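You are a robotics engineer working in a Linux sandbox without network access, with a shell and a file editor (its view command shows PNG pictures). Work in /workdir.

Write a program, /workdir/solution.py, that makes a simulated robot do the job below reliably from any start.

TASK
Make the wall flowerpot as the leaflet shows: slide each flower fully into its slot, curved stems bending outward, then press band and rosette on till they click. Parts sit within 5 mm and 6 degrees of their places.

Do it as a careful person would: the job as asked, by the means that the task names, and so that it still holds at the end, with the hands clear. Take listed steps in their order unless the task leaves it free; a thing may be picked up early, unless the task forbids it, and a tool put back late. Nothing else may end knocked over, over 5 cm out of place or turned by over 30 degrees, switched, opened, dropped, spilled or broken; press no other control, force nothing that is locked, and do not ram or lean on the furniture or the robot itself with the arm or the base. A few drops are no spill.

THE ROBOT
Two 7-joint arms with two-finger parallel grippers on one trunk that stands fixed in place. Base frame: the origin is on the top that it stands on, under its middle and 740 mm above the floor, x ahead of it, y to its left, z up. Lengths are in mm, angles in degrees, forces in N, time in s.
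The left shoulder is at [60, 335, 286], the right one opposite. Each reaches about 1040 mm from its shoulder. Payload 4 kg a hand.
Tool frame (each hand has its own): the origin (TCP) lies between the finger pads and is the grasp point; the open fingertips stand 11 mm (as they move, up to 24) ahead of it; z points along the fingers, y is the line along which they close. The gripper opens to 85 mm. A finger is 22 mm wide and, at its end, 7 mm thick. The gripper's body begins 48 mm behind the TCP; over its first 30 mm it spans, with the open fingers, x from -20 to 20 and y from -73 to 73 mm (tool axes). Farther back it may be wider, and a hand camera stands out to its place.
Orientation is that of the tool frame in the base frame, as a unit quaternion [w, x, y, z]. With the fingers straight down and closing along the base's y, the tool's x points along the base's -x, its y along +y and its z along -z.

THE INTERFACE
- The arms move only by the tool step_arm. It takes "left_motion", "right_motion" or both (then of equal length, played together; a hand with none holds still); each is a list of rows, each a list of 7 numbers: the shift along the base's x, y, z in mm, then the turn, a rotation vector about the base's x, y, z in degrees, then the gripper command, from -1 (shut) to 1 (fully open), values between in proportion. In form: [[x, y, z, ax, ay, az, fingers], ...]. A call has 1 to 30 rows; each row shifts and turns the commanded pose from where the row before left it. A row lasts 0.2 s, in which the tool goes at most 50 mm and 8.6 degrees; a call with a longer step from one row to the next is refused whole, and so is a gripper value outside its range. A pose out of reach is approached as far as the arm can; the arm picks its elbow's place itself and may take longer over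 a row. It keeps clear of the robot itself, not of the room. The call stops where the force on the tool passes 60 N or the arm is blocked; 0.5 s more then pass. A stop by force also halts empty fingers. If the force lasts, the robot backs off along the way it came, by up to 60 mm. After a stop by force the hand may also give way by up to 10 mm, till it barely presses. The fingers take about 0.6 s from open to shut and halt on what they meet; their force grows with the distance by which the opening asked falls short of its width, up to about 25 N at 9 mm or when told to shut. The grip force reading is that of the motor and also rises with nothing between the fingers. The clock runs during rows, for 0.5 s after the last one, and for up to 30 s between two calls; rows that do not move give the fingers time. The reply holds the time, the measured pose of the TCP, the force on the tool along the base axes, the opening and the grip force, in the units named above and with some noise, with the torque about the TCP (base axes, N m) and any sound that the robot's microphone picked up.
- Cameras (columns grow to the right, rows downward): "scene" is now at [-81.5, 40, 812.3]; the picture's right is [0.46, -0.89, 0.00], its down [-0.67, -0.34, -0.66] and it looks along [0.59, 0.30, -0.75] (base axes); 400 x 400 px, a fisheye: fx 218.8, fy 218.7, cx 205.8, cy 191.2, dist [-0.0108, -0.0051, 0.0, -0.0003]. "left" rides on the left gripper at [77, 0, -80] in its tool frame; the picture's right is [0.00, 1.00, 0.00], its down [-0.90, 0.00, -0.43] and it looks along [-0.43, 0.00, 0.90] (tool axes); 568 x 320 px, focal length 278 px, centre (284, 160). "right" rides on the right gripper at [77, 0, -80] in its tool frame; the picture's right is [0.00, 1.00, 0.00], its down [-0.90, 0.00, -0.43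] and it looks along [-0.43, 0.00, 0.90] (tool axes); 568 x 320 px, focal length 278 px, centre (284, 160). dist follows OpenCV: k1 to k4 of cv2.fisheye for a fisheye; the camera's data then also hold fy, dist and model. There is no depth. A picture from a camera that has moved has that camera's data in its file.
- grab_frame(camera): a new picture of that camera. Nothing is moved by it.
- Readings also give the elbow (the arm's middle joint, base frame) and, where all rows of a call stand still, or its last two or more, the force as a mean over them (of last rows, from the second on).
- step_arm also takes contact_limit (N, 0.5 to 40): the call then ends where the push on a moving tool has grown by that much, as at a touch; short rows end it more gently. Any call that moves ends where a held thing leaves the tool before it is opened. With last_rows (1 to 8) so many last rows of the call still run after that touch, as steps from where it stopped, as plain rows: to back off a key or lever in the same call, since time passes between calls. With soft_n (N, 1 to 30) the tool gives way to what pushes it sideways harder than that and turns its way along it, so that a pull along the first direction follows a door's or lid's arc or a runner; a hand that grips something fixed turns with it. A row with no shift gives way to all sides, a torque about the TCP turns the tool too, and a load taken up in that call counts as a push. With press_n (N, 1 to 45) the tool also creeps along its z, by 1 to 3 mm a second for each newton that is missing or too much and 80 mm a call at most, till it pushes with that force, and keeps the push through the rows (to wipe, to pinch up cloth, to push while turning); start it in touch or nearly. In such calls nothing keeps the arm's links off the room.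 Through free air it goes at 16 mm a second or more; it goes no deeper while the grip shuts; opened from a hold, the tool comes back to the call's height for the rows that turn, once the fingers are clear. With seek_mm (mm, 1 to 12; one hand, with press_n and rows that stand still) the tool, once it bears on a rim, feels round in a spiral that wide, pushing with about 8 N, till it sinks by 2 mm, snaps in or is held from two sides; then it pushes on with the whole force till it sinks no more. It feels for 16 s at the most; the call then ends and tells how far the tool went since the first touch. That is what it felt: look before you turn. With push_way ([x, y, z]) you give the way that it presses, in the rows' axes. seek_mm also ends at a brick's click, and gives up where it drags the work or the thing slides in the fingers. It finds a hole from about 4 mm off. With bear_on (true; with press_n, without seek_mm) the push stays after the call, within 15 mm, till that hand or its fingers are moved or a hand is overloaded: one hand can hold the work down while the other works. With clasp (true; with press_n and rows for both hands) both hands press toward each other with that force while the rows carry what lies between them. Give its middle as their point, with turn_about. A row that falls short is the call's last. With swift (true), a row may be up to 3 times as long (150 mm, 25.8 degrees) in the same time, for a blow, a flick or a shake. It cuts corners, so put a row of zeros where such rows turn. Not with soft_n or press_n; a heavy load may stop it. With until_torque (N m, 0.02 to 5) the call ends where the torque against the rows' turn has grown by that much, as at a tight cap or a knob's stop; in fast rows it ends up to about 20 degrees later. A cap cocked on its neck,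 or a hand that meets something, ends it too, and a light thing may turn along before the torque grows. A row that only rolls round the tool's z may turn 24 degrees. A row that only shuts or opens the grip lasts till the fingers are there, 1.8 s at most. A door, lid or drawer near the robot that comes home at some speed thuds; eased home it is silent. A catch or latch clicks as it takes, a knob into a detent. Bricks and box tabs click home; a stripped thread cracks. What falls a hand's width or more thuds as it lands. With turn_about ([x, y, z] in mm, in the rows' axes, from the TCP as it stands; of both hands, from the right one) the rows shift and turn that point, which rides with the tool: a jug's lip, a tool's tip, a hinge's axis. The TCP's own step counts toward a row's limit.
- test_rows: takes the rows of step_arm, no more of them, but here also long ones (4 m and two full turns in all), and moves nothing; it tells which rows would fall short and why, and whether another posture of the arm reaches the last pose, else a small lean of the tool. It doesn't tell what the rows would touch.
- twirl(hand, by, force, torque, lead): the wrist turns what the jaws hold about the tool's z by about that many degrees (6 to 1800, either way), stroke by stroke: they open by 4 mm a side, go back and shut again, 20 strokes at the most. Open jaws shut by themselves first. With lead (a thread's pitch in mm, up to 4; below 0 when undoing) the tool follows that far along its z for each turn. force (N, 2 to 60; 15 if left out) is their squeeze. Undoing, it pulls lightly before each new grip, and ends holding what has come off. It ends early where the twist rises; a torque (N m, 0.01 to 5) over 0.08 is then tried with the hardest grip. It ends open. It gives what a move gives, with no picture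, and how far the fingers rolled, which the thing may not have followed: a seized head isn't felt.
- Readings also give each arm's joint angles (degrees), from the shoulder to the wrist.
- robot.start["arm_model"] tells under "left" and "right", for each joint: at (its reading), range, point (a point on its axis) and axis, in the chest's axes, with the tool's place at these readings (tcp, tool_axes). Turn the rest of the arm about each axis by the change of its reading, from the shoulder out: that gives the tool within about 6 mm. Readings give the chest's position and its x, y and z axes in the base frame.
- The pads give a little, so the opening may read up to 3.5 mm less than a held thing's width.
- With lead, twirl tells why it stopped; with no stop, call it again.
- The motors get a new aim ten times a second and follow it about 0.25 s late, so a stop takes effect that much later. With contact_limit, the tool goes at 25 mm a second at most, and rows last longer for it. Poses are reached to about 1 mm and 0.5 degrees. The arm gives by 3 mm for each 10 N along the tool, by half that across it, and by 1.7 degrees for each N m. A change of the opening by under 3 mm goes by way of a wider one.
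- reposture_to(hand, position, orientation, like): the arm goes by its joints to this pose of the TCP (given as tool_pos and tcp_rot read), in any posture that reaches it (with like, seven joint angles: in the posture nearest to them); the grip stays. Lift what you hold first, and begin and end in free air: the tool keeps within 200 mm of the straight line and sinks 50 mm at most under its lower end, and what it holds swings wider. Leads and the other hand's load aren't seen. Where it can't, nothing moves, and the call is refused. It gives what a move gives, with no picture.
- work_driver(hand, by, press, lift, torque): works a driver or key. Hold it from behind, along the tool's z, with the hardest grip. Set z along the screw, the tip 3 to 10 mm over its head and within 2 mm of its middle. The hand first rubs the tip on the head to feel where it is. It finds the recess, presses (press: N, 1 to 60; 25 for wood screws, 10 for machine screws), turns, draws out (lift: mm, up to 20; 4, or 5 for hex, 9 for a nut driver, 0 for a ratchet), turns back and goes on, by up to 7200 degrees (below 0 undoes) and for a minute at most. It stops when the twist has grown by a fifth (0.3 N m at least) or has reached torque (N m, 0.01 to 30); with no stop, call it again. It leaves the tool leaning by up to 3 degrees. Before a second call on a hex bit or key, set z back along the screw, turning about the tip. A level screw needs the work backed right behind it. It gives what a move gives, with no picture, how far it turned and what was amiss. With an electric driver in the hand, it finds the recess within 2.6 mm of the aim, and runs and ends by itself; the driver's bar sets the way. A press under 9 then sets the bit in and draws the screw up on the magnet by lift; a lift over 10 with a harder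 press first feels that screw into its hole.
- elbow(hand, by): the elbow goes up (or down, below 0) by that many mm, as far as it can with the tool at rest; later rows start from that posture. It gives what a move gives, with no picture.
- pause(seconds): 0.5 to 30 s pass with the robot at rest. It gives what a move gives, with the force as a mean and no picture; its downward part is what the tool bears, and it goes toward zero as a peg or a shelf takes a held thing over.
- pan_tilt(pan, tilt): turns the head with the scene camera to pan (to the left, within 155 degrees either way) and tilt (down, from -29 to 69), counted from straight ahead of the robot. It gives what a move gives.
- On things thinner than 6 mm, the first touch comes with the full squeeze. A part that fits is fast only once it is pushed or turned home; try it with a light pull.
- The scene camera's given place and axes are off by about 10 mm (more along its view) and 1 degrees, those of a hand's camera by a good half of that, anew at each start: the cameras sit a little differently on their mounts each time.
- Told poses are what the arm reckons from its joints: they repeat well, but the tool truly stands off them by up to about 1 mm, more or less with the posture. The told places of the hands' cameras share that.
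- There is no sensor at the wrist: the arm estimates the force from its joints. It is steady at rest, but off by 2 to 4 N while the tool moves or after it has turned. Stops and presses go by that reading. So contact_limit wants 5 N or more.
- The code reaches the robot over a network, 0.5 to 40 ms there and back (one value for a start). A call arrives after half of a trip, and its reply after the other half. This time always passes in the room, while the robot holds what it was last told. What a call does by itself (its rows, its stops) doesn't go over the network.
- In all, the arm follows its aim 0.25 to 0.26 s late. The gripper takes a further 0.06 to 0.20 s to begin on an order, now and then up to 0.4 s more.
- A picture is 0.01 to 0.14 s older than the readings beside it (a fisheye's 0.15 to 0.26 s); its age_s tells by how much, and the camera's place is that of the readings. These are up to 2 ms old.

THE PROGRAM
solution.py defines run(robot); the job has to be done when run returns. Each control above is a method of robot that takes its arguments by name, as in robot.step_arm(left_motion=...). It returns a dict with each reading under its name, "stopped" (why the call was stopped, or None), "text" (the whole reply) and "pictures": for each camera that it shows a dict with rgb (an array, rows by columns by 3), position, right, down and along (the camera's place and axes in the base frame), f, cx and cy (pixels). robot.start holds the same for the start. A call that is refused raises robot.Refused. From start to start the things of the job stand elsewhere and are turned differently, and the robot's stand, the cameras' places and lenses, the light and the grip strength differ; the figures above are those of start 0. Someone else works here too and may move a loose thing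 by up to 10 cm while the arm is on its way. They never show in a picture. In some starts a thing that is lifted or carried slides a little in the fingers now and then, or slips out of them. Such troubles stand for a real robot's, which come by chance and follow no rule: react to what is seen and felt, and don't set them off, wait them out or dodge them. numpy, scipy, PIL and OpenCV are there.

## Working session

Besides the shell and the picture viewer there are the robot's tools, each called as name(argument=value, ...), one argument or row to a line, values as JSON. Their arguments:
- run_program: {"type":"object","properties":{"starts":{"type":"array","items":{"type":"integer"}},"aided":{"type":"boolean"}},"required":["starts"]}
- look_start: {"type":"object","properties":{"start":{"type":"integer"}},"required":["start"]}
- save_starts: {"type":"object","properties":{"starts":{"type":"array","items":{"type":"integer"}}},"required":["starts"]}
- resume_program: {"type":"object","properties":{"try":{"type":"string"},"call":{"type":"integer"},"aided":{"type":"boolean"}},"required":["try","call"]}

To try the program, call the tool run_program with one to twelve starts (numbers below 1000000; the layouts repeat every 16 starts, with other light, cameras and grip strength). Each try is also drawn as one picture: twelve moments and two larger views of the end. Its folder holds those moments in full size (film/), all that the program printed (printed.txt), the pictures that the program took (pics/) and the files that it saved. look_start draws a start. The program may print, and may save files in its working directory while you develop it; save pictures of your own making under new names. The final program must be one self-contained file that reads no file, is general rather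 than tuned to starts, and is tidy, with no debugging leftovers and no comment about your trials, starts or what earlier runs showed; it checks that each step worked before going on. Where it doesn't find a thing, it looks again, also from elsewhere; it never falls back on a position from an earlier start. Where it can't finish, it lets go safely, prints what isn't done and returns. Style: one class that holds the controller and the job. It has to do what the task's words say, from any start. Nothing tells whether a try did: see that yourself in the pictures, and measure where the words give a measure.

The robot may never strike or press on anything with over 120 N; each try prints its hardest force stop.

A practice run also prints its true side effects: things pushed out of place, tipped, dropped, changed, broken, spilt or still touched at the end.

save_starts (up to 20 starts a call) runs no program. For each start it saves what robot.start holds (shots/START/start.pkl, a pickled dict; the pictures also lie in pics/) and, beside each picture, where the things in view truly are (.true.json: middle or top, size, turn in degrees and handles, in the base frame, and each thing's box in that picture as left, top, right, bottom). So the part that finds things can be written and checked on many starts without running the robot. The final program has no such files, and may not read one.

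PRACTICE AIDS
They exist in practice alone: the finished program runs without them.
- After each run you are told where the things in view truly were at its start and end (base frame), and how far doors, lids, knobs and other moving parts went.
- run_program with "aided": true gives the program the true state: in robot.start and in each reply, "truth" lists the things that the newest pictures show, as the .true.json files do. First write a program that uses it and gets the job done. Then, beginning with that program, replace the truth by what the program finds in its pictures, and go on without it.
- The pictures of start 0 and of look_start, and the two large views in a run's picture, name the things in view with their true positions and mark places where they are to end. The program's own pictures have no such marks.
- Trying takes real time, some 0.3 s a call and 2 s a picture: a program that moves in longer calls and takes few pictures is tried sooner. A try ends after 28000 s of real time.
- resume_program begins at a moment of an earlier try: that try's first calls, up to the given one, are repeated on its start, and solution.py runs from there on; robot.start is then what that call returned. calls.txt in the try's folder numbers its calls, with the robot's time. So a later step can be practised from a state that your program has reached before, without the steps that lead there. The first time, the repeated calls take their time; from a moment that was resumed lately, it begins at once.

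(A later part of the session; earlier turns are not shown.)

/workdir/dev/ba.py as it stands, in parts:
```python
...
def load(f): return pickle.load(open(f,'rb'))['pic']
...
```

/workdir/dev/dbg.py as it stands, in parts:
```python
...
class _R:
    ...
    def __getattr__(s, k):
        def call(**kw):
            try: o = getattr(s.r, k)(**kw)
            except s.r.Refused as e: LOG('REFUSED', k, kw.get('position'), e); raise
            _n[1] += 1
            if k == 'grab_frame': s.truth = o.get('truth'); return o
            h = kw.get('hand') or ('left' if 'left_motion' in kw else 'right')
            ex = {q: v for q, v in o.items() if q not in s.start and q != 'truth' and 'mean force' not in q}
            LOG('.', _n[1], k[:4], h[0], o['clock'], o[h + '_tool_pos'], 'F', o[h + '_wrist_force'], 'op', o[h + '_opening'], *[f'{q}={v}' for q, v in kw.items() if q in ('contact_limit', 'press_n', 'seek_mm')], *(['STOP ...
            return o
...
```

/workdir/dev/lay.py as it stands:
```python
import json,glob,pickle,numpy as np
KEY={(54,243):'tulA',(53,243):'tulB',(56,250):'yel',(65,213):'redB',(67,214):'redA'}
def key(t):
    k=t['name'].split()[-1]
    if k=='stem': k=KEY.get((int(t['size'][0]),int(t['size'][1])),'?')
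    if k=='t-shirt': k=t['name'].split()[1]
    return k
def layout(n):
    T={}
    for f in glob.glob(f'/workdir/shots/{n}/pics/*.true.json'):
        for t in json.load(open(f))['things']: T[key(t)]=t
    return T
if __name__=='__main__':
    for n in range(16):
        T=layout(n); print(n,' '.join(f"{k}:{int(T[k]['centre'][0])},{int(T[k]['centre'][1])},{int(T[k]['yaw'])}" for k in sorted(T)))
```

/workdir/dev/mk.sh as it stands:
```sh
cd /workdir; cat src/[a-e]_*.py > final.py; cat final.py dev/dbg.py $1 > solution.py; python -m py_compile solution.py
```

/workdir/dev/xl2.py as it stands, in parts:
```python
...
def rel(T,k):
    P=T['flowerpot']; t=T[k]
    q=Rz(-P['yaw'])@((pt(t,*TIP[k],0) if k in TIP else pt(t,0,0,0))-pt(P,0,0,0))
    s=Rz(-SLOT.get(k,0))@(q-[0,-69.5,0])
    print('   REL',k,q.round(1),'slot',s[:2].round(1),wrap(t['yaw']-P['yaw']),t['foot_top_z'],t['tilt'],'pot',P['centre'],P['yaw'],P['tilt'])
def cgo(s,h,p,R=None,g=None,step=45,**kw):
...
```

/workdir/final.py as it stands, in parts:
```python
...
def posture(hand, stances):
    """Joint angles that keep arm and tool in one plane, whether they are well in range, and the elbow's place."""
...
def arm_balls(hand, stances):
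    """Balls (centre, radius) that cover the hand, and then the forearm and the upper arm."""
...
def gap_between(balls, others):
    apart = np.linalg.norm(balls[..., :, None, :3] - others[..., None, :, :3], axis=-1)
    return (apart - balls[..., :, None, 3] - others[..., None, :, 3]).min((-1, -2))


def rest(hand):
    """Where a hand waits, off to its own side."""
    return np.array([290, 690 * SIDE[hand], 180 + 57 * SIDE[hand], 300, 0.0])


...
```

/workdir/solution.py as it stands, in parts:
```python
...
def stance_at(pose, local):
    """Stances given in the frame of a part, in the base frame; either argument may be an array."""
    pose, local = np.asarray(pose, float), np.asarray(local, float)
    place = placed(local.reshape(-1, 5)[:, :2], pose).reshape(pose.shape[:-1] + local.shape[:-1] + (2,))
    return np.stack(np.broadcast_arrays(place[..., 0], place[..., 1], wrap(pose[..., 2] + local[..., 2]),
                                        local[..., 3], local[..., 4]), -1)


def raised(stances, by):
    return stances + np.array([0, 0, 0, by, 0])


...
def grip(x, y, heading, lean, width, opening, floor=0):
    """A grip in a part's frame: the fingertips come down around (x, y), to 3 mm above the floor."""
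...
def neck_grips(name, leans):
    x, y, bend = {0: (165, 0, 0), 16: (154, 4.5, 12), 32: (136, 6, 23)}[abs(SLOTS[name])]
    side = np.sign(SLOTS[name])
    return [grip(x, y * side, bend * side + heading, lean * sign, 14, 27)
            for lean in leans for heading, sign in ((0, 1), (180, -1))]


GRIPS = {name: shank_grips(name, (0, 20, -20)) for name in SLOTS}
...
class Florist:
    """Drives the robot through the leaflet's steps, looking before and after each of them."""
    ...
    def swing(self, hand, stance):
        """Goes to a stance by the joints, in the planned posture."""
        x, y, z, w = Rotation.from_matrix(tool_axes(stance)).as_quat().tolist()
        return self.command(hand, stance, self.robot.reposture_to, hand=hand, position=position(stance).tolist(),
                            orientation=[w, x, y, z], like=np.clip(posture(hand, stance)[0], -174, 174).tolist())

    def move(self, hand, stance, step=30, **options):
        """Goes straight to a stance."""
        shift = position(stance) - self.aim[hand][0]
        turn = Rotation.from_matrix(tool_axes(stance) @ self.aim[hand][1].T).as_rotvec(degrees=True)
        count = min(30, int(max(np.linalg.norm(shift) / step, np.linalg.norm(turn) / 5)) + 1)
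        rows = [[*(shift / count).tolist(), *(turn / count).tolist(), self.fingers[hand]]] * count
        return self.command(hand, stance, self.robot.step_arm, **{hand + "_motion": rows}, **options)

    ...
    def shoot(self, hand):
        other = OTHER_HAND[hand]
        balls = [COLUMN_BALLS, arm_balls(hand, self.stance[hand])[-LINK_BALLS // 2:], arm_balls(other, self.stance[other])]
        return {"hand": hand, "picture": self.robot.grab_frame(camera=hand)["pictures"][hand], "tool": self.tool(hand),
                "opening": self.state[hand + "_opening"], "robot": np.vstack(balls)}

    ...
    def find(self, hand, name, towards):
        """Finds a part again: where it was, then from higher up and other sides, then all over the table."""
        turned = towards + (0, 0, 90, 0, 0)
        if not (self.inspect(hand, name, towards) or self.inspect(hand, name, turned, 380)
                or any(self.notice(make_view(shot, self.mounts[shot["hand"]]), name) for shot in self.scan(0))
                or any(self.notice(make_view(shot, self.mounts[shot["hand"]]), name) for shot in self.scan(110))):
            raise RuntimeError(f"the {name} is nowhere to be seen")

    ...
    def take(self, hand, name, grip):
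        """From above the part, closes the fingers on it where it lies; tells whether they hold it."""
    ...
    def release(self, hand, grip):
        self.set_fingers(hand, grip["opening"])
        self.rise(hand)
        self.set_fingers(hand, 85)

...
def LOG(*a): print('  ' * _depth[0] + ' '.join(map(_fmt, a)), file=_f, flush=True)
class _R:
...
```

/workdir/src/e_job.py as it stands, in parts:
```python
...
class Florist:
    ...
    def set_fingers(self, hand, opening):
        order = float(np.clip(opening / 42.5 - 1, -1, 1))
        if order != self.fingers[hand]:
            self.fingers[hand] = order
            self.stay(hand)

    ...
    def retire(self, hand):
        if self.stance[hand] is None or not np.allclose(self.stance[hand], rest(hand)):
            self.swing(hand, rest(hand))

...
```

```bash
cd /workdir; sed -n '/mounts/,$p' runs/016_start2/log.txt | grep -v '^  File\|^    [a-z~^]' | cut -c1-200 | head -24; echo; sed -n '/mounts/,$p' runs/016_start0/log.txt | grep -v 'pic p' | cut -c1-170 | head -60
```

```text
mounts {left=[-8.8 0.5 -4.1 0.1 -0.8 0.2] right=[3.9 -2.2 -3.3 -0.2 0.8 -0.0]} edge 450.00 right aster [358.1 -22.2 -171.4] band [283.1 -288.6 161.7] right tulip [400.3 414.3 175.1] yellow aster [327.
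> advance pot
  @call 30
  > put_aside rosette
    > carry rosette {hand=right grip={stance=[-2.3 -7.2 252.0 27.5 20.0]} goal=[160.0 300.0 15.4] crowding=[]}
      > find right rosette [196.1 140.7 -92.6 104.5 20.0]
        . 31 repo r 126.20 [196.0, 143.2, 177.8] F [-0.2, 1.2, 1.0] op 85.20
        pic p014 right
        fit rosette {pose=[195.3 150.6 16.6] score=1.00 seen=1.00 spread=0.31} moved [-0.5 2.6 1.2] lift 0.00
      > take right rosette {stance=[-2.3 -7.2 252.0 27.5 20.0]}
        . 33 repo r 128.30 [194.6, 143.2, 87.0] F [0.2, 0.0, 2.5] op 85.20
        pic p015 right
        fit rosette {pose=[195.3 150.8 17.2] score=1.00 seen=1.00 spread=0.23} moved [0.1 0.2 0.5] lift 0.00
        . 35 step r 129.40 [194.8, 143.0, 86.9] F [0.8, -0.1, 2.4] op 56.00 {"right joints allow a turn about the tool's z of": [260.0, -220.0]}
        . 36 step r 130.40 [195.1, 143.3, 53.1] F [0.6, 1.5, 1.0] op 56.00 {"right joints allow a turn about the tool's z of": [260.0, -230.0]}
        . 37 step r 131.90 [195.6, 143.5, 27.5] F [-1.5, -1.9, 0.2] op 56.00 contact_limit=8 {"right joints allow a turn about the tool's z of": [270.0, -230.0]}
        . 38 step r 133.50 [195.7, 143.3, 27.3] F [-0.9, -2.0, 1.0] op 40.80 {"right joints allow a turn about the tool's z of": [270.0, -230.0]}
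      < take True
      . 39 step r 135.40 [195.3, 143.0, 104.7] F [0.2, -1.2, -2.6] op 40.80 {"right joints allow a turn about the tool's z of": [260.0, -220.0]}
      . 40 repo r 136.70 [177.4, 216.5, 103.7] F [-0.1, -0.6, 0.2] op 40.80
      REFUSED reposture_to [159.6597595233048, 292.4703400481086, 104.47090183192668] it found no way there; nothing moved
Traceback (most recent call last):

mounts {left=[-4.2 2.1 1.4 -0.6 -0.6 0.1] right=[2.6 -2.7 4.8 -0.2 -0.2 0.1]} edge 450.00 band [186.8 -70.2 -147.0] right tulip [389.8 675.6 -177.0] rosette [302.5 -7.1 -
> advance pot
  @call 30
  > carry pot {hand=left grip={stance=[-19.0 0.0 0.0 54.7 0.0]} goal=[325.0 520.0 112.5] crowding=[]}
    > find left pot [319.5 403.8 -10.7 102.7 0.0]
      . 31 repo r 123.60 [289.5, -690.1, 299.8] F [0.0, 0.5, 0.8] op 85.30
      . 32 repo l 132.30 [342.5, 398.6, 178.0] F [1.9, 1.4, -1.1] op 85.30
      fit pot {pose=[337.7 400.7 -10.8] score=1.00 seen=1.00 spread=0.28} moved [-0.5 0.3 -0.1] lift 0.00
    > take left pot {stance=[-19.0 0.0 0.0 54.7 0.0]}
      . 34 repo l 134.60 [318.6, 404.1, 114.0] F [1.2, 1.3, 0.1] op 85.30
      fit pot {pose=[339.1 401.3 -10.7] score=0.97 seen=0.94 spread=0.21} moved [1.2 0.8 0.2] lift 0.00
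      . 36 step l 135.80 [318.7, 404.1, 114.1] F [1.4, 1.2, -0.4] op 29.60 {"left joints allow a turn about the tool's z of": [360.0, -120.0]}
      . 37 step l 136.70 [320.5, 404.9, 80.0] F [-0.9, 0.6, 0.5] op 29.60 {"left joints allow a turn about the tool's z of": [360.0, -100.0]}
      . 38 step l 138.30 [320.1, 404.8, 54.4] F [-0.2, 0.6, 0.1] op 29.60 contact_limit=8 {"left joints allow a turn about the tool's z of": [360.0, -100.0]}
      . 39 step l 139.40 [320.0, 404.8, 54.3] F [0.8, 0.4, 0.9] op 6.10 {"left joints allow a turn about the tool's z of": [360.0, -100.0]}
    < take True
    . 40 step l 140.90 [320.5, 404.9, 103.1] F [1.1, 0.1, -1.7] op 6.10 {"left joints allow a turn about the tool's z of": [360.0, -120.0]}
    . 41 repo l 143.80 [316.7, 415.6, 102.6] F [3.1, -1.4, -3.3] op 6.10
    . 42 repo l 146.80 [314.7, 426.8, 103.3] F [3.8, 0.2, -5.0] op 6.10
    . 43 repo l 149.70 [312.3, 438.5, 102.4] F [5.8, 1.6, -4.6] op 6.10
    . 44 repo l 152.70 [310.5, 449.7, 102.7] F [7.0, 0.5, -4.8] op 6.10
    . 45 repo l 155.20 [321.5, 476.4, 102.3] F [5.5, -1.1, -4.0] op 6.10
    . 46 repo l 157.80 [331.9, 502.2, 102.1] F [4.2, -1.7, -2.9] op 6.10
  < carry True
  > put_down pot {hand=left grip={stance=[-19.0 0.0 0.0 54.7 0.0]} goal=[325.0 520.0 112.5] crowding=[]}
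    . 47 step l 160.20 [332.2, 502.3, 54.9] F [1.5, 2.4, 0.7] op 6.10 contact_limit=8 {"left joints allow a turn about the tool's z of": [150.0, -350.0]}
    . 48 step l 161.20 [332.2, 502.2, 54.9] F [1.3, 1.5, 0.8] op 29.90 {"left joints allow a turn about the tool's z of": [150.0, -350.0]}
    . 49 step l 162.30 [332.3, 502.1, 115.7] F [1.6, 2.6, -2.6] op 29.90 {"left joints allow a turn about the tool's z of": [150.0, -350.0]}
    . 50 step l 163.40 [332.5, 502.1, 115.2] F [0.3, 3.5, 0.1] op 85.30 {"left joints allow a turn about the tool's z of": [150.0, -350.0]}
    > find left pot [332.3 502.4 112.5 54.7 0.0]
      . 51 repo l 166.30 [323.7, 524.4, 177.4] F [0.9, 3.3, -1.7] op 85.30
      fit pot {pose=[323.5 518.7 112.8] score=0.99 seen=1.00 spread=0.28} moved [-0.7 1.9 0.3] lift 0.00
> advance yellow aster
  @call 52
  > put_aside right tulip
    > carry right tulip {hand=left grip={stance=[77.0 0.0 0.0 27.1 0.0]} goal=[500.0 500.0 -117.0] crowding=[]}
      > find left right tulip [312.9 671.5 -177.0 75.1 0.0]
        . 53 repo l 170.60 [239.2, 676.0, 177.6] F [3.1, 2.9, -2.4] op 85.30
        fit right tulip {pose=[389.1 676.0 -177.0] score=0.96 seen=1.00 spread=0.30} moved [0.6 -0.4 0.0] lift 0.00
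      > take left right tulip {stance=[77.0 0.0 0.0 27.1 0.0]}
        . 55 repo l 173.60 [312.0, 671.9, 87.2] F [1.7, 2.4, 0.3] op 85.30
        fit right tulip {pose=[389.3 675.9 -176.8] score=0.91 seen=0.87 spread=0.34} moved [-0.2 0.1 0.2] lift 0.00
        . 57 step l 175.00 [311.9, 671.9, 87.3] F [1.7, 3.4, -0.2] op 26.40 {"left joints allow a turn about the tool's z of": [180.0, -290.0]}
        . 58 step l 175.90 [312.5, 671.9, 52.9] F [-0.2, 1.7, -0.3] op 26.40 {"left joints allow a turn about the tool's z of": [180.0, -290.0]}
        . 59 step l 177.60 [312.0, 671.4, 27.1] F [2.4, 0.7, 0.8] op 26.40 contact_limit=8 {"left joints allow a turn about the tool's z of": [180.0, -290.0]}
        . 60 step l 178.50 [312.5, 671.4, 26.8] F [2.0, 0.2, -0.7] op 11.90 {"left joints allow a turn about the tool's z of": [180.0, -290.0]}
      < take True
      . 61 step l 180.00 [312.4, 671.1, 75.1] F [2.0, 0.9, -1.8] op 11.90 {"left joints allow a turn about the tool's z of": [180.0, -290.0]}
      . 62 repo l 182.40 [364.3, 591.2, 75.6] F [1.7, 2.9, -0.8] op 11.90
      . 63 repo l 184.80 [414.6, 511.5, 75.1] F [2.3, 2.9, -1.0] op 11.90
      . 64 repo l 187.10 [465.0, 431.7, 75.1] F [0.0, 3.6, -0.1] op 11.90
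    < carry True
    > put_down right tulip {hand=left grip={stance=[77.0 0.0 0.0 27.1 0.0]} goal=[500.0 500.0 -117.0] crowding=[]}
      . 65 step l 188.60 [464.7, 431.6, 61.7] F [2.5, -2.4, -1.2] op 11.90 contact_limit=8 STOP stopped in row 1 (left hand): the force on the tool changed by as much as 
      . 66 step l 189.70 [464.8, 431.8, 62.5] F [2.4, -3.1, -0.6] op 26.10 {"left joints allow a turn about the tool's z of": [280.0, -190.0]}
      . 67 step l 190.80 [464.7, 431.8, 122.8] F [2.9, -3.4, -2.3] op 26.10 {"left joints allow a turn about the tool's z of": [290.0, -190.0], 'heard': 'thud, thud'}
      . 68 step l 192.20 [464.9, 430.9, 122.1] F [0.8, -2.8, -0.7] op 85.30 {"left joints allow a turn about the tool's z of": [290.0, -190.0]}
      > find left right tulip [465.1 431.4 -117.0 27.1 0.0]
        . 69 repo l 195.20 [421.2, 371.7, 177.9] F [2.1, 0.1, -2.1] op 85.30
        fit right tulip {pose=[538.2 485.7 -127.9] score=0.95 seen=0.97 spread=0.40} moved [-4.6 40.6 -10.9] lift 0.00
```

```bash
cd /workdir; sed -i "s/if q not in s.start and q != 'truth' and 'mean force' not in q}/if q not in s.start and q != 'truth' and 'mean force' not in q and 'joints allow' not in q}/; s/'STOP', o\['stopped'\]\]/'STOP', o['stopped'][11:20] + '..' + o['stopped'][-50:]]/" dev/dbg.py; sed -n '/ \. 69 /,$p' runs/016_start0/log.txt | sed 's/{"left joints[^]]*]//' | grep -v 'pic p\|^  File\|^    [a-z~^]' | grep -v '\. .* step .*op [0-9.]* *}* *$' | cut -c1-150 | head -40
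python - <<'E'
import pickle,glob
for f in sorted(glob.glob('/workdir/runs/016_start0/p0*.pkl'))[16:]:
    d=pickle.load(open(f,'rb')); print(f[-8:],[(t['name'][:9],t['centre'],t['yaw']) for t in d['truth'] if 'pot' in t['name']])
E
```

```text
        . 69 repo l 195.20 [421.2, 371.7, 177.9] F [2.1, 0.1, -2.1] op 85.30
        fit right tulip {pose=[538.2 485.7 -127.9] score=0.95 seen=0.97 spread=0.40} moved [-4.6 40.6 -10.9] lift 0.00
> advance yellow aster
  @call 70
  > carry yellow aster {hand=left grip={stance=[84.0 0.0 0.0 27.1 0.0]} goal=[298.5 578.1 112.8] crowding=[]}
    > find left yellow aster [261.4 799.6 173.6 75.1 0.0]
      . 71 repo l 202.10 [196.0, 804.8, 177.3] F [4.2, -1.8, -1.0] op 85.30
      fit yellow aster {pose=[343.7 790.6 173.8] score=0.96 seen=1.00 spread=0.31} moved [1.3 -0.3 0.2] lift 0.00
    > take left yellow aster {stance=[84.0 0.0 0.0 27.1 0.0]}
      . 73 repo l 204.40 [259.9, 800.1, 86.8] F [2.7, -3.5, -0.5] op 85.30
      fit yellow aster {pose=[343.7 790.1 173.7] score=0.93 seen=0.94 spread=0.33} moved [-0.1 0.5 -0.1] lift 0.00
      . 77 step l 208.30 [259.7, 799.4, 27.0] F [0.1, 1.4, -2.3] op 25.50 contact_limit=8 }
    < take True
    . 80 repo l 212.80 [263.4, 727.1, 75.3] F [-0.7, 2.1, -1.2] op 11.90
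    . 81 repo l 214.80 [265.9, 655.0, 75.3] F [-1.2, 2.2, -2.7] op 11.90
  < carry True
  > put_down yellow aster {hand=left grip={stance=[84.0 0.0 0.0 27.1 0.0]} goal=[298.5 578.1 112.8] crowding=[]}
    . 82 step l 217.20 [266.0, 654.9, 27.3] F [-2.3, -1.8, 2.9] op 11.90 contact_limit=8 }
    > find left yellow aster [265.9 655.5 112.8 27.1 0.0]
      . 86 repo l 222.70 [240.6, 716.9, 178.4] F [-1.4, -1.3, 1.1] op 85.30
      fit yellow aster {pose=[297.7 576.3 112.7] score=0.94 seen=0.99 spread=0.35} moved [-1.3 1.4 -0.1] lift 0.00
> advance yellow aster
  @call 87
  > slide_in yellow aster
    > watch_lane yellow aster {hand=left hold=[327.0 492.9 -107.2 50.4 35.0] merit=30.50}
      . 88 repo l 233.40 [277.6, 627.1, 217.6] F [-2.8, 0.1, 1.6] op 85.30
      fit pot {pose=[323.5 518.7 112.8] score=0.00 seen=1.00 spread=inf} moved [0.0 0.0 0.0] lift 0.00
    < watch_lane False
    OFFSET yellow aster [58.7 1.4 -0.1] pot [323.5 518.7 112.8]
    > find left pot [278.0 626.9 -67.2 217.8 15.0]
      . 90 repo l 235.40 [325.3, 512.6, 177.4] F [-1.9, 0.5, 1.8] op 85.30
      fit pot {pose=[323.5 518.7 112.8] score=0.00 seen=1.00 spread=inf} moved [0.0 0.0 0.0] lift 0.00
      fit pot {pose=[323.5 518.7 112.8] score=0.00 seen=1.00 spread=inf} moved [0.0 0.0 0.0] lift 0.00
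      . 92 repo l 240.20 [308.2, 517.3, 297.6] F [-6.0, -0.7, 1.2] op 85.30
      fit pot {pose=[323.5 518.7 112.8] score=0.00 seen=1.00 spread=inf} moved [0.0 0.0 0.0] lift 0.00
      fit pot {pose=[323.5 518.7 112.8] score=0.00 seen=1.00 spread=inf} moved [0.0 0.0 0.0] lift 0.00
      . 94 repo l 246.80 [370.4, 159.8, 420.3] F [-0.9, 0.1, -0.3] op 85.30
      . 96 repo l 254.40 [370.4, 480.3, 419.4] F [-0.1, -3.2, -0.3] op 85.30
      . 98 repo l 258.20 [369.9, 800.1, 419.7] F [-1.0, -2.7, 0.2] op 85.30
      . 100 repo l 261.90 [289.8, 690.0, 299.5] F [-0.6, -1.5, 1.3] op 85.30
p016.pkl [('slotted f', [324.0, 520.0, 19.0], 23.0)]
p017.pkl [('slotted f', [324.0, 520.0, 19.0], 23.0)]
p018.pkl [('slotted f', [324.0, 520.0, 19.0], 23.0)]
p019.pkl [('slotted f', [563.0, 511.0, -721.0], -110.0)]
p020.pkl [('slotted f', [563.0, 511.0, -721.0], -110.0)]
p021.pkl [('slotted f', [563.0, 511.0, -721.0], -110.0)]
p022.pkl [('slotted f', [563.0, 511.0, -721.0], -110.0)]
p023.pkl [('slotted f', [563.0, 511.0, -721.0], -110.0)]
p024.pkl [('slotted f', [563.0, 511.0, -721.0], -110.0)]
p025.pkl [('slotted f', [563.0, 511.0, -721.0], -110.0)]
p026.pkl [('slotted f', [563.0, 511.0, -721.0], -110.0)]
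p027.pkl [('slotted f', [563.0, 511.0, -721.0], -110.0)]
p028.pkl [('slotted f', [563.0, 511.0, -721.0], -110.0)]
p029.pkl [('slotted f', [563.0, 511.0, -721.0], -110.0)]
p030.pkl [('slotted f', [563.0, 511.0, -721.0], -110.0)]
p031.pkl [('slotted f', [563.0, 511.0, -721.0], -110.0)]
p032.pkl [('slotted f', [563.0, 511.0, -721.0], -110.0)]
p033.pkl [('slotted f', [563.0, 511.0, -721.0], -110.0)]
```

View /workdir/runs/016_start0/film.png

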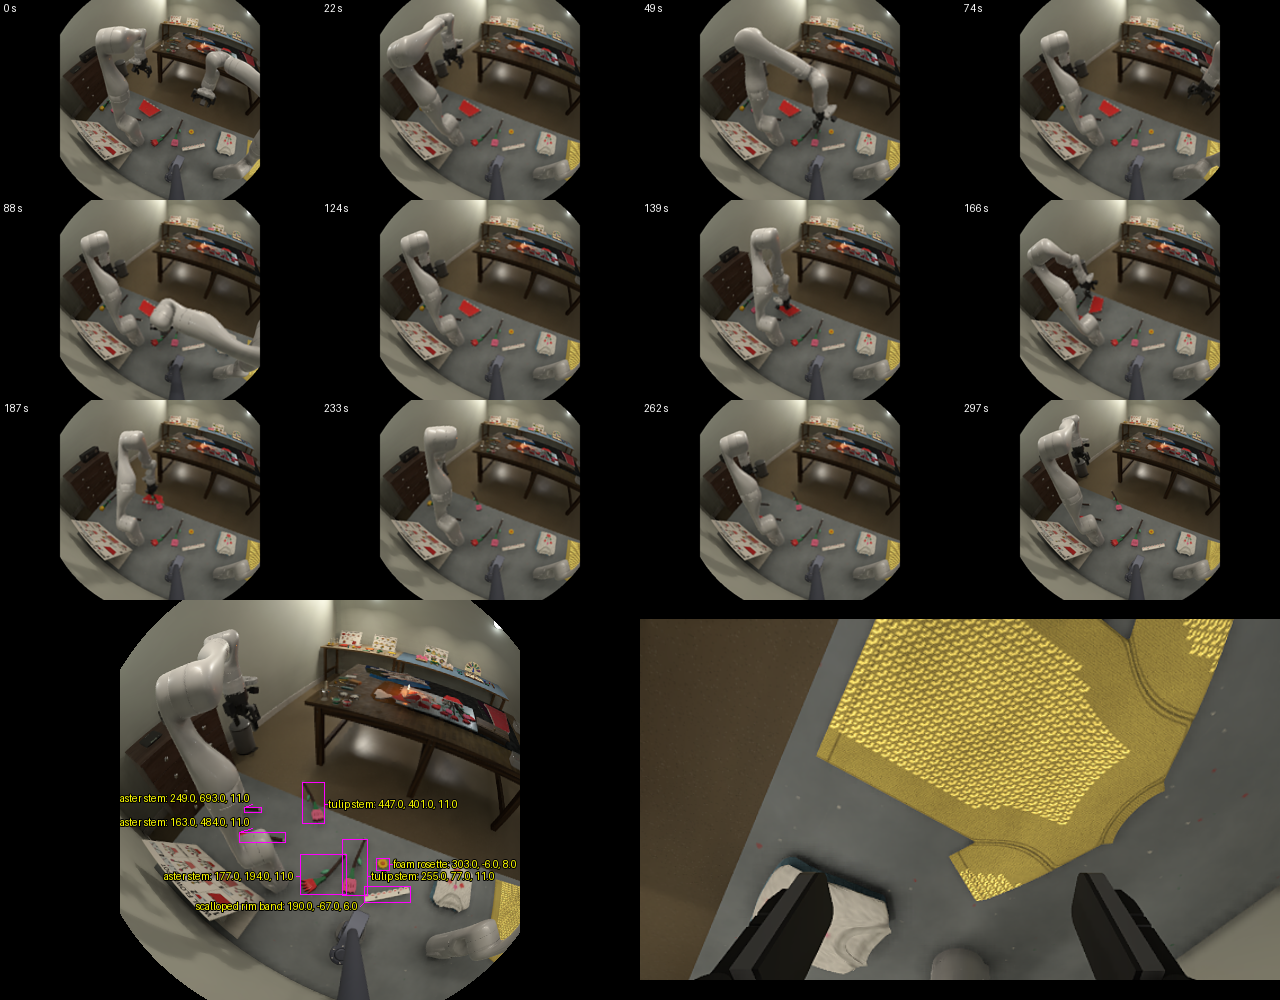

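```bash
cd /workdir; ls runs/016_start0/film | tr '\n' ' '; python - <<'E'
import cv2,glob,numpy as np,pickle
fs=sorted(glob.glob('/workdir/runs/016_start0/film/*'))
ims=[cv2.imread(f) for f in fs]; print([i.shape for i in ims][:2])
out=[cv2.resize(ims[k][150:260,130:240],None,fx=4,fy=4,interpolation=cv2.INTER_CUBIC) for k in (7,8,9)]
cv2.imwrite('/tmp/m.png',(255*(np.hstack(out)/255)**.7).astype(np.uint8))
E
```

```text
00_0s.png 01_22s.png 02_49s.png 03_74s.png 04_88s.png 05_124s.png 06_139s.png 07_166s.png 08_187s.png 09_233s.png 10_262s.png 11_297s.png [(400, 640, 3), (400, 640, 3)]
```

View /tmp/m.png

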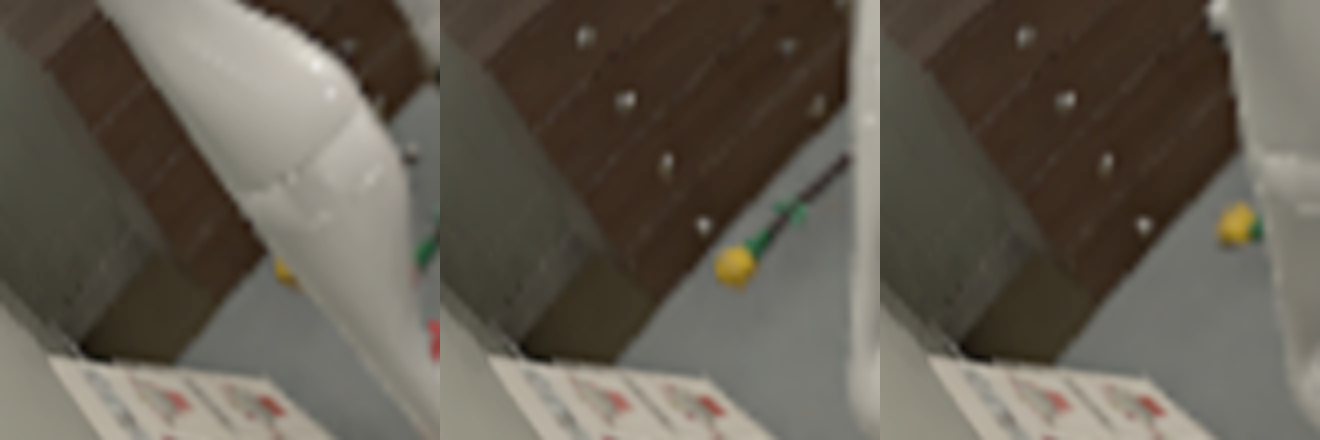

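```bash
cd /workdir; python - <<'E'
import cv2,glob,numpy as np,pickle
fs=sorted(glob.glob('/workdir/runs/016_start0/film/*'))
ims=[cv2.imread(f) for f in fs]
out=[cv2.resize(ims[k][150:240,260:350],None,fx=4,fy=4,interpolation=cv2.INTER_CUBIC) for k in (7,8,9)]
cv2.imwrite('/tmp/m.png',(255*(np.hstack(out)/255)**.7).astype(np.uint8))
E
```

```text
(no output)
```

View /tmp/m.png

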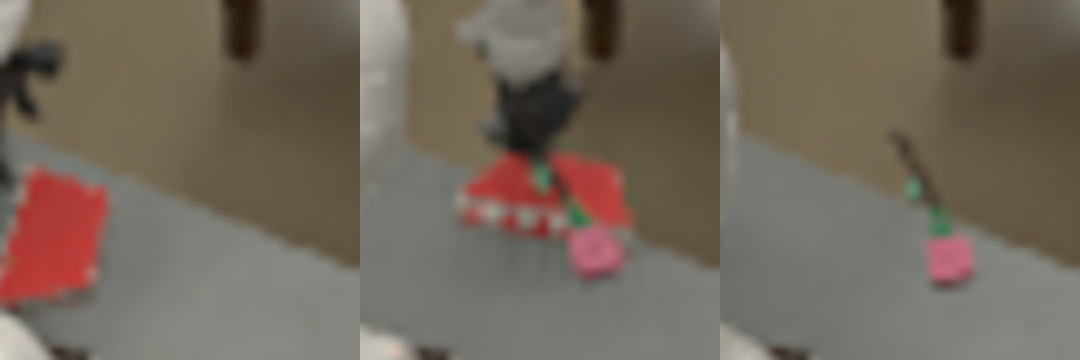

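```bash
cd /workdir; cat > dev/res.py <<'E'

def RESUME(robot, path):
    r = _R(robot); j = Florist(r); j.__dict__.update(pickle.loads(path)); return j
def TRUE(j, hand, *words):
    j.shoot(hand); LOG('TRUE', *[(t['name'][:9], t['centre'], t['yaw'], 'tilt', t['tilt'], t['foot_top_z']) for t in j.robot.truth if any(w in t['name'] for w in words) and np.hypot(*np.subtract(t['centre'][:2], j.stance[hand][:2])) < 200])
E
cat > dev/mkres.sh <<'E'
# usage: mkres.sh statefile script
cd /workdir; python - "$1" > /tmp/st.py <<'P'
import sys,zlib,base64
print("import zlib,base64\nSTATE=zlib.decompress(base64.b64decode(%r))"%base64.b64encode(zlib.compress(open(sys.argv[1],'rb').read())))
P
sh dev/mk.sh "dev/res.py /tmp/st.py $2"
E
cat > dev/e11.py <<'E'
def run(robot):
    j = RESUME(robot, STATE); n = 'right tulip'; h = 'left'
    for g in (GRIPS[n][0], neck_grips(n, [0])[0], grip(200, -15, -12, 0, 46, 64)):
        j.find(h, n, stance_at(j.poses[n], g['stance'])); j.take(h, n, g); s = j.stance[h]; TRUE(j, h, 'tulip')
        j.move(h, raised(s, 48), 12); TRUE(j, h, 'tulip')
        j.swing(h, raised(s, 48) + (0, 60, 30, 0, 0)); TRUE(j, h, 'tulip')
        j.swing(h, raised(s, 48)); TRUE(j, h, 'tulip')
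        j.move(h, raised(s, .5), 12); TRUE(j, h, 'tulip'); j.release(h, g)
E
sh dev/mkres.sh runs/016_start0/state52.pkl dev/e11.py; wc -c solution.py
```

```text
350708 solution.py
```

resume_program(
  try="runs/016_start0",
  call=52,
  aided=true,
)

```text
start 0: the program ran to its end; ended at 232 s after 62 calls; force stops 0; side effects: none; picture: runs/017_start0/film.png
truly, at the start (base frame, mm): slotted flowerpot middle [338.0, 402.0, 19.0], turned -101.0 degrees; tulip stem middle [255.0, 77.0, 11.0], turned 91.0 degrees; aster stem middle [219.0, 803.0, 11.0], turned 84.0 degrees; tulip stem middle [265.0, 688.0, 11.0], turned 93.0 degrees; aster stem middle [177.0, 194.0, 11.0], turned 78.0 degrees; scalloped rim band middle [190.0, -67.0, 6.0], turned 123.0 degrees; foam rosette middle [303.0, -6.0, 8.0], turned 7.0 degrees; folded white t-shirt middle [301.0, -325.0, 30.0], turned 91.0 degrees; folded blue t-shirt middle [306.0, -319.0, 10.0], turned 89.0 degrees
truly, at the end (base frame, mm): slotted flowerpot middle [324.0, 520.0, 19.0], turned 23.0 degrees; aster stem middle [163.0, 484.0, 11.0], turned 16.0 degrees; tulip stem middle [255.0, 77.0, 11.0], turned 91.0 degrees; aster stem middle [217.0, 815.0, 11.0], turned 99.0 degrees; tulip stem middle [265.0, 686.0, 11.0], turned 94.0 degrees; aster stem middle [177.0, 194.0, 11.0], turned 78.0 degrees; scalloped rim band middle [190.0, -67.0, 6.0], turned 123.0 degrees; foam rosette middle [303.0, -6.0, 8.0], turned 7.0 degrees; leaflet middle [-115.0, 538.0, 133.0], turned 87.0 degrees
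```

```bash
cd /workdir; grep 'TRUE\|take\|fit\|Err' $(ls -d runs/017*)/log.txt | cut -c1-170
```

```text
  fit right tulip {pose=[389.0 675.9 -177.0] score=0.98 seen=1.00 spread=0.31} moved [0.8 -0.3 0.0] lift 0.00
> take left right tulip {stance=[77.0 0.0 0.0 27.1 0.0]}
  fit right tulip {pose=[389.2 675.7 -176.8] score=0.89 seen=0.87 spread=0.34} moved [-0.3 0.2 0.2] lift 0.00
< take True
TRUE ('tulip ste', [266.0, 688.0, 11.0], 93.0, 'tilt', 0, [0.0, 22.0])
TRUE ('tulip ste', [265.0, 687.0, 52.0], 93.0, 'tilt', 7, [27.0, 77.0])
TRUE ('tulip ste', [263.0, 722.0, 51.0], 123.0, 'tilt', 7, [26.0, 76.0])
TRUE ('tulip ste', [265.0, 687.0, 52.0], 94.0, 'tilt', 7, [26.0, 77.0])
TRUE ('tulip ste', [265.0, 687.0, 11.0], 94.0, 'tilt', 0, [-1.0, 22.0])
  fit right tulip {pose=[388.1 674.2 -177.1] score=0.98 seen=0.99 spread=0.33} moved [1.2 1.4 -0.3] lift 0.00
> take left right tulip {stance=[154.0 -4.5 -12.0 27.0 0.0]}
  fit right tulip {pose=[388.1 673.8 -177.1] score=0.97 seen=0.90 spread=0.34} moved [0.1 0.4 -0.1] lift 0.00
< take False
TRUE ('tulip ste', [264.0, 685.0, 11.0], 93.0, 'tilt', 0, [0.0, 22.0])
TRUE ('tulip ste', [264.0, 685.0, 11.0], 93.0, 'tilt', 0, [0.0, 22.0])
TRUE ('tulip ste', [264.0, 685.0, 11.0], 93.0, 'tilt', 0, [0.0, 22.0])
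TRUE ('tulip ste', [264.0, 685.0, 11.0], 93.0, 'tilt', 0, [0.0, 22.0])
TRUE ('tulip ste', [264.0, 685.0, 11.0], 93.0, 'tilt', 0, [0.0, 22.0])
  fit right tulip {pose=[387.7 671.5 -177.5] score=0.97 seen=0.99 spread=0.34} moved [0.5 2.3 -0.3] lift 0.00
> take left right tulip {stance=[200.0 -15.0 -12.0 24.2 0.0]}
  fit right tulip {pose=[387.8 670.5 -177.7] score=0.87 seen=0.65 spread=0.42} moved [-0.1 1.0 -0.2] lift 0.00
< take True
TRUE ('tulip ste', [264.0, 685.0, 11.0], 93.0, 'tilt', 1, [-1.0, 22.0])
TRUE ('tulip ste', [261.0, 687.0, 28.0], 94.0, 'tilt', 13, [-9.0, 66.0])
TRUE ('tulip ste', [246.0, 782.0, 29.0], 124.0, 'tilt', 12, [-8.0, 65.0])
TRUE ('tulip ste', [261.0, 687.0, 29.0], 94.0, 'tilt', 12, [-7.0, 65.0])
TRUE ('tulip ste', [265.0, 686.0, 11.0], 94.0, 'tilt', 0, [0.0, 22.0])
```

```bash
cd /workdir; grep -A9 'take left right tulip {stance=.154' runs/017_start0/log.txt | cut -c1-190; grep -A8 'take left right tulip {stance=.200' runs/017_start0/log.txt | tail -3| cut -c1-190
```

```text
> take left right tulip {stance=[154.0 -4.5 -12.0 27.0 0.0]}
  . 23 repo l 193.80 [233.5, 670.8, 86.5] F [-1.5, 1.5, -0.9] op 85.30
  pic p008 left
  fit right tulip {pose=[388.1 673.8 -177.1] score=0.97 seen=0.90 spread=0.34} moved [0.1 0.4 -0.1] lift 0.00
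  . 25 step l 195.00 [233.8, 670.9, 87.0] F [-1.5, 1.0, -1.0] op 26.40
  . 26 step l 195.90 [233.9, 671.1, 53.1] F [-0.9, 1.3, 0.1] op 26.70
  . 27 step l 197.50 [234.2, 670.1, 27.0] F [-1.2, -1.8, 0.2] op 26.40 contact_limit=8
  . 28 step l 198.40 [234.2, 670.1, 27.1] F [-1.5, -1.8, 0.1] op 19.70
  . 29 step l 199.30 [234.2, 670.1, 27.1] F [-1.5, -1.7, -0.3] op 27.30
  . 30 step l 200.20 [233.6, 670.6, 87.4] F [0.1, -1.6, -2.7] op 27.30
  . 49 step l 219.90 [187.3, 676.9, 23.8] F [-2.3, 1.3, -1.2] op 64.40 contact_limit=8
  . 50 step l 221.30 [187.3, 676.9, 24.0] F [-2.2, 0.6, -1.0] op 48.40
< take True
```

```bash
cd /workdir; cat > dev/e12.py <<'E'
def run(robot):
    j = Florist(robot); h = 'right'
    j.retire('left'); j.retire('right')
    for c, az in (((60, 335), -40), ((0, 0), 0)):
        for op in (85, 26):
            j.set_fingers(h, op)
            for rel, lean in ((90, 0), (0, 0), (180, 0), (180, -20)):
                u = np.array([np.cos(np.radians(az)), np.sin(np.radians(az))])
                s = np.array([*(c + 240 * u), az + rel, 110, lean])
                if not posture(h, s)[1]: LOG('skip', c, rel); continue
                try: j.swing(h, s)
                except robot.Refused as e: LOG('ref', c, rel, lean); continue
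                for dz in (0, -80):
                    o = robot.test_rows(right_motion=[[0, 0, dz, 0, 0, 0, j.fingers[h]]] + [[*(-8 * u), 0, 0, 0, 0, j.fingers[h]]] * 25)
                    LOG(c, op, rel, lean, dz, str(o.get('text'))[:260].replace('\n', ' | '))
E
sh dev/mk.sh dev/e12.py
```

```text
(no output)
```

run_program(
  starts=[10],
)

```text
start 10: the program ran to its end; ended at 137 s after 53 calls; force stops 0; side effects: none; picture: runs/018_start10/film.png
truly, at the start (base frame, mm): slotted flowerpot middle [314.0, 205.0, 19.0], turned 14.0 degrees; aster stem middle [256.0, 350.0, 11.0], turned 91.0 degrees; tulip stem middle [267.0, -159.0, 11.0], turned 97.0 degrees; aster stem middle [258.0, 555.0, 11.0], turned 93.0 degrees; tulip stem middle [273.0, 451.0, 11.0], turned 97.0 degrees; aster stem middle [278.0, -22.0, 11.0], turned 101.0 degrees; scalloped rim band middle [248.0, -309.0, 6.0], turned 150.0 degrees; foam rosette middle [104.0, 209.0, 8.0], turned -71.0 degrees
truly, at the end (base frame, mm): slotted flowerpot middle [314.0, 205.0, 19.0], turned 14.0 degrees; aster stem middle [256.0, 350.0, 11.0], turned 91.0 degrees; tulip stem middle [267.0, -159.0, 11.0], turned 97.0 degrees; aster stem middle [258.0, 555.0, 11.0], turned 93.0 degrees; tulip stem middle [273.0, 451.0, 11.0], turned 97.0 degrees; aster stem middle [278.0, -22.0, 11.0], turned 101.0 degrees; scalloped rim band middle [248.0, -309.0, 6.0], turned 150.0 degrees; foam rosette middle [104.0, 209.0, 8.0], turned -71.0 degrees
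```

```bash
cd /workdir; cut -c1-230 runs/018*/log.txt | head -12
```

```text
(60, 335) 85 90 0 0 right hand would fall short: row 15, 16, 17, 18, 19, 20, 21, 22, 23, 24, 25, 26 (row 15: the arm would meet the robot's body; short by 5.0 mm and 0.0 degrees; no clear posture reaches the last pose from here)
(60, 335) 85 90 0 -80 right hand would fall short: row 15, 16, 17, 18, 19, 20, 21, 22, 23, 24, 25, 26 (row 15: the arm would meet the robot's body; short by 5.0 mm and 0.0 degrees; no clear posture reaches the last pose from here)
(60, 335) 85 0 0 0 right hand would fall short: row 12, 13, 14, 15, 16, 17, 18, 19, 20, 21, 22, 23, 24, 25, 26 (row 12: the arm would meet the other arm; short by 5.0 mm and 0.0 degrees; no clear posture reaches the last pose from
(60, 335) 85 0 0 -80 right hand would fall short: row 12, 13, 14, 15, 16, 17, 18, 19, 20, 21, 22, 23, 24, 25, 26 (row 12: the arm would meet the robot's body; short by 4.0 mm and 0.0 degrees; no clear posture reaches the last pose
(60, 335) 85 180 0 0 right hand would fall short: row 17, 18, 19, 20, 21, 22, 23, 24, 25, 26 (row 17: the arm would meet the other arm; short by 4.0 mm and 0.0 degrees; no clear posture reaches the last pose from here)
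(60, 335) 85 180 0 -80 right hand would fall short: row 17, 18, 19, 20, 21, 22, 23, 24, 25, 26 (row 17: the arm would meet the other arm; short by 4.0 mm and 0.0 degrees; no clear posture reaches the last pose from here)
(60, 335) 85 180 -20 0 right hand would fall short: row 22, 23, 24, 25, 26 (row 22: the arm would meet the other arm; short by 8.0 mm and 0.0 degrees; no clear posture reaches the last pose from here)
(60, 335) 85 180 -20 -80 right hand would fall short: row 22, 23, 24, 25, 26 (row 22: the arm would meet the robot's body; short by 8.0 mm and 0.0 degrees; no clear posture reaches the last pose from here)
(60, 335) 26 90 0 0 right hand would fall short: row 16, 17, 18, 19, 20, 21, 22, 23, 24, 25, 26 (row 16: the arm would meet the robot's body; short by 4.0 mm and 0.0 degrees; no clear posture reaches the last pose from here)
(60, 335) 26 90 0 -80 right hand would fall short: row 16, 17, 18, 19, 20, 21, 22, 23, 24, 25, 26 (row 16: the arm would meet the robot's body; short by 4.0 mm and 0.0 degrees; no clear posture reaches the last pose from here)
(60, 335) 26 0 0 0 right hand would fall short: row 12, 13, 14, 15, 16, 17, 18, 19, 20, 21, 22, 23, 24, 25, 26 (row 12: the arm would meet the other arm; short by 5.0 mm and 0.0 degrees; no clear posture reaches the last pose from
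(60, 335) 26 0 0 -80 right hand would fall short: row 12, 13, 14, 15, 16, 17, 18, 19, 20, 21, 22, 23, 24, 25, 26 (row 12: the arm would meet the robot's body; short by 4.0 mm and 0.0 degrees; no clear posture reaches the last pose
```

```bash
cd /workdir; cat > /tmp/t9.py <<'E'
exec(open('/workdir/dev/t.py').read())
import re
for l in open('runs/018_start10/log.txt'):
    m=re.match(r'\((\d+), (\d+)\) (\d+) (\d+) (-?\d+) (-?\d+) .*?\(row (\d+): (.*?); short by ([\d.]+)',l)
    if not m: print(l[:150].strip()); continue
    cx,cy,op,rel,lean,dz,row=map(int,m.groups()[:7]); az=-40 if cx else 0
    d=240-8*(row-1)+float(m[9]); u=np.array([np.cos(np.radians(az)),np.sin(np.radians(az))])
    s=np.array([*((cx,cy)+d*u),az+rel,110+dz,lean]); B=arm_balls('right',s)
    g=np.hypot(*(B[:12,:2]-(cx,cy)).T)-B[:12,3]
    print(cx,op,rel,lean,dz,'d',d,'ball surface to axis',g.round(),'arm gap',gap_between(B,arm_balls('left',rest('left'))).round(),m[8][-14:])
E
python /tmp/t9.py | awk 'NR%2==0'
```

```text
60 85 90 0 -80 d 133.0 ball surface to axis [113.  71. 151.  59. 155. 101. 123. 110.  89.  85.  81.  78.] arm gap 25.0 e robot's body
60 85 0 0 -80 d 156.0 ball surface to axis [136. 139. 139. 137. 137. 124.  44.  81. 112. 108. 104. 101.] arm gap 48.0 e robot's body
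60 85 180 0 -80 d 116.0 ball surface to axis [ 96. 101. 101. 100. 100.  84. 164. 131.  72.  68.  64.  61.] arm gap 9.0  the other arm
60 85 180 -20 -80 d 80.0 ball surface to axis [ 60.  77.  77.  87.  87.  72. 153. 132.  77.  94. 112. 131.] arm gap 58.0 e robot's body
60 26 90 0 -80 d 124.0 ball surface to axis [104.  62. 142.  50. 146.  92. 116. 102.  80.  76.  72.  69.] arm gap 16.0 e robot's body
60 26 0 0 -80 d 156.0 ball surface to axis [136. 139. 139. 137. 137. 124.  44.  81. 112. 108. 104. 101.] arm gap 48.0 e robot's body
60 26 180 0 -80 d 116.0 ball surface to axis [ 96. 101. 101. 100. 100.  84. 164. 131.  72.  68.  64.  61.] arm gap 9.0  the other arm
60 26 180 -20 -80 d 80.0 ball surface to axis [ 60.  77.  77.  87.  87.  72. 153. 132.  77.  94. 112. 131.] arm gap 58.0 e robot's body
0 85 90 0 -80 d 110.0 ball surface to axis [ 90.  48. 128.  36. 132.  78. 104.  89.  66.  62.  58.  55.] arm gap 231.0 e robot's body
0 85 0 0 -80 d 107.0 ball surface to axis [87. 92. 92. 91. 91. 75. -5. 32. 63. 59. 55. 52.] arm gap 230.0 e robot's body
0 85 180 0 -80 d 69.0 ball surface to axis [ 49.  58.  58.  58.  58.  37. 117.  84.  25.  21.  17.  14.] arm gap 227.0 e robot's body
0 85 180 -20 -80 d 45.0 ball surface to axis [ 25.  46.  46.  57.  57.  37. 118.  97.  42.  59.  77.  96.] arm gap 235.0 e robot's body
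0 26 90 0 -80 d 95.0 ball surface to axis [ 75.  33. 113.  21. 117.  63.  92.  75.  51.  47.  43.  40.] arm gap 229.0 e robot's body
0 26 0 0 -80 d 107.0 ball surface to axis [87. 92. 92. 91. 91. 75. -5. 32. 63. 59. 55. 52.] arm gap 230.0 e robot's body
0 26 180 0 -80 d 69.0 ball surface to axis [ 49.  58.  58.  58.  58.  37. 117.  84.  25.  21.  17.  14.] arm gap 227.0 e robot's body
0 26 180 -20 -80 d 64.0 ball surface to axis [ 44.  62.  62.  73.  73.  56. 137. 116.  61.  78.  96. 115.] arm gap 239.0 e robot's body
```

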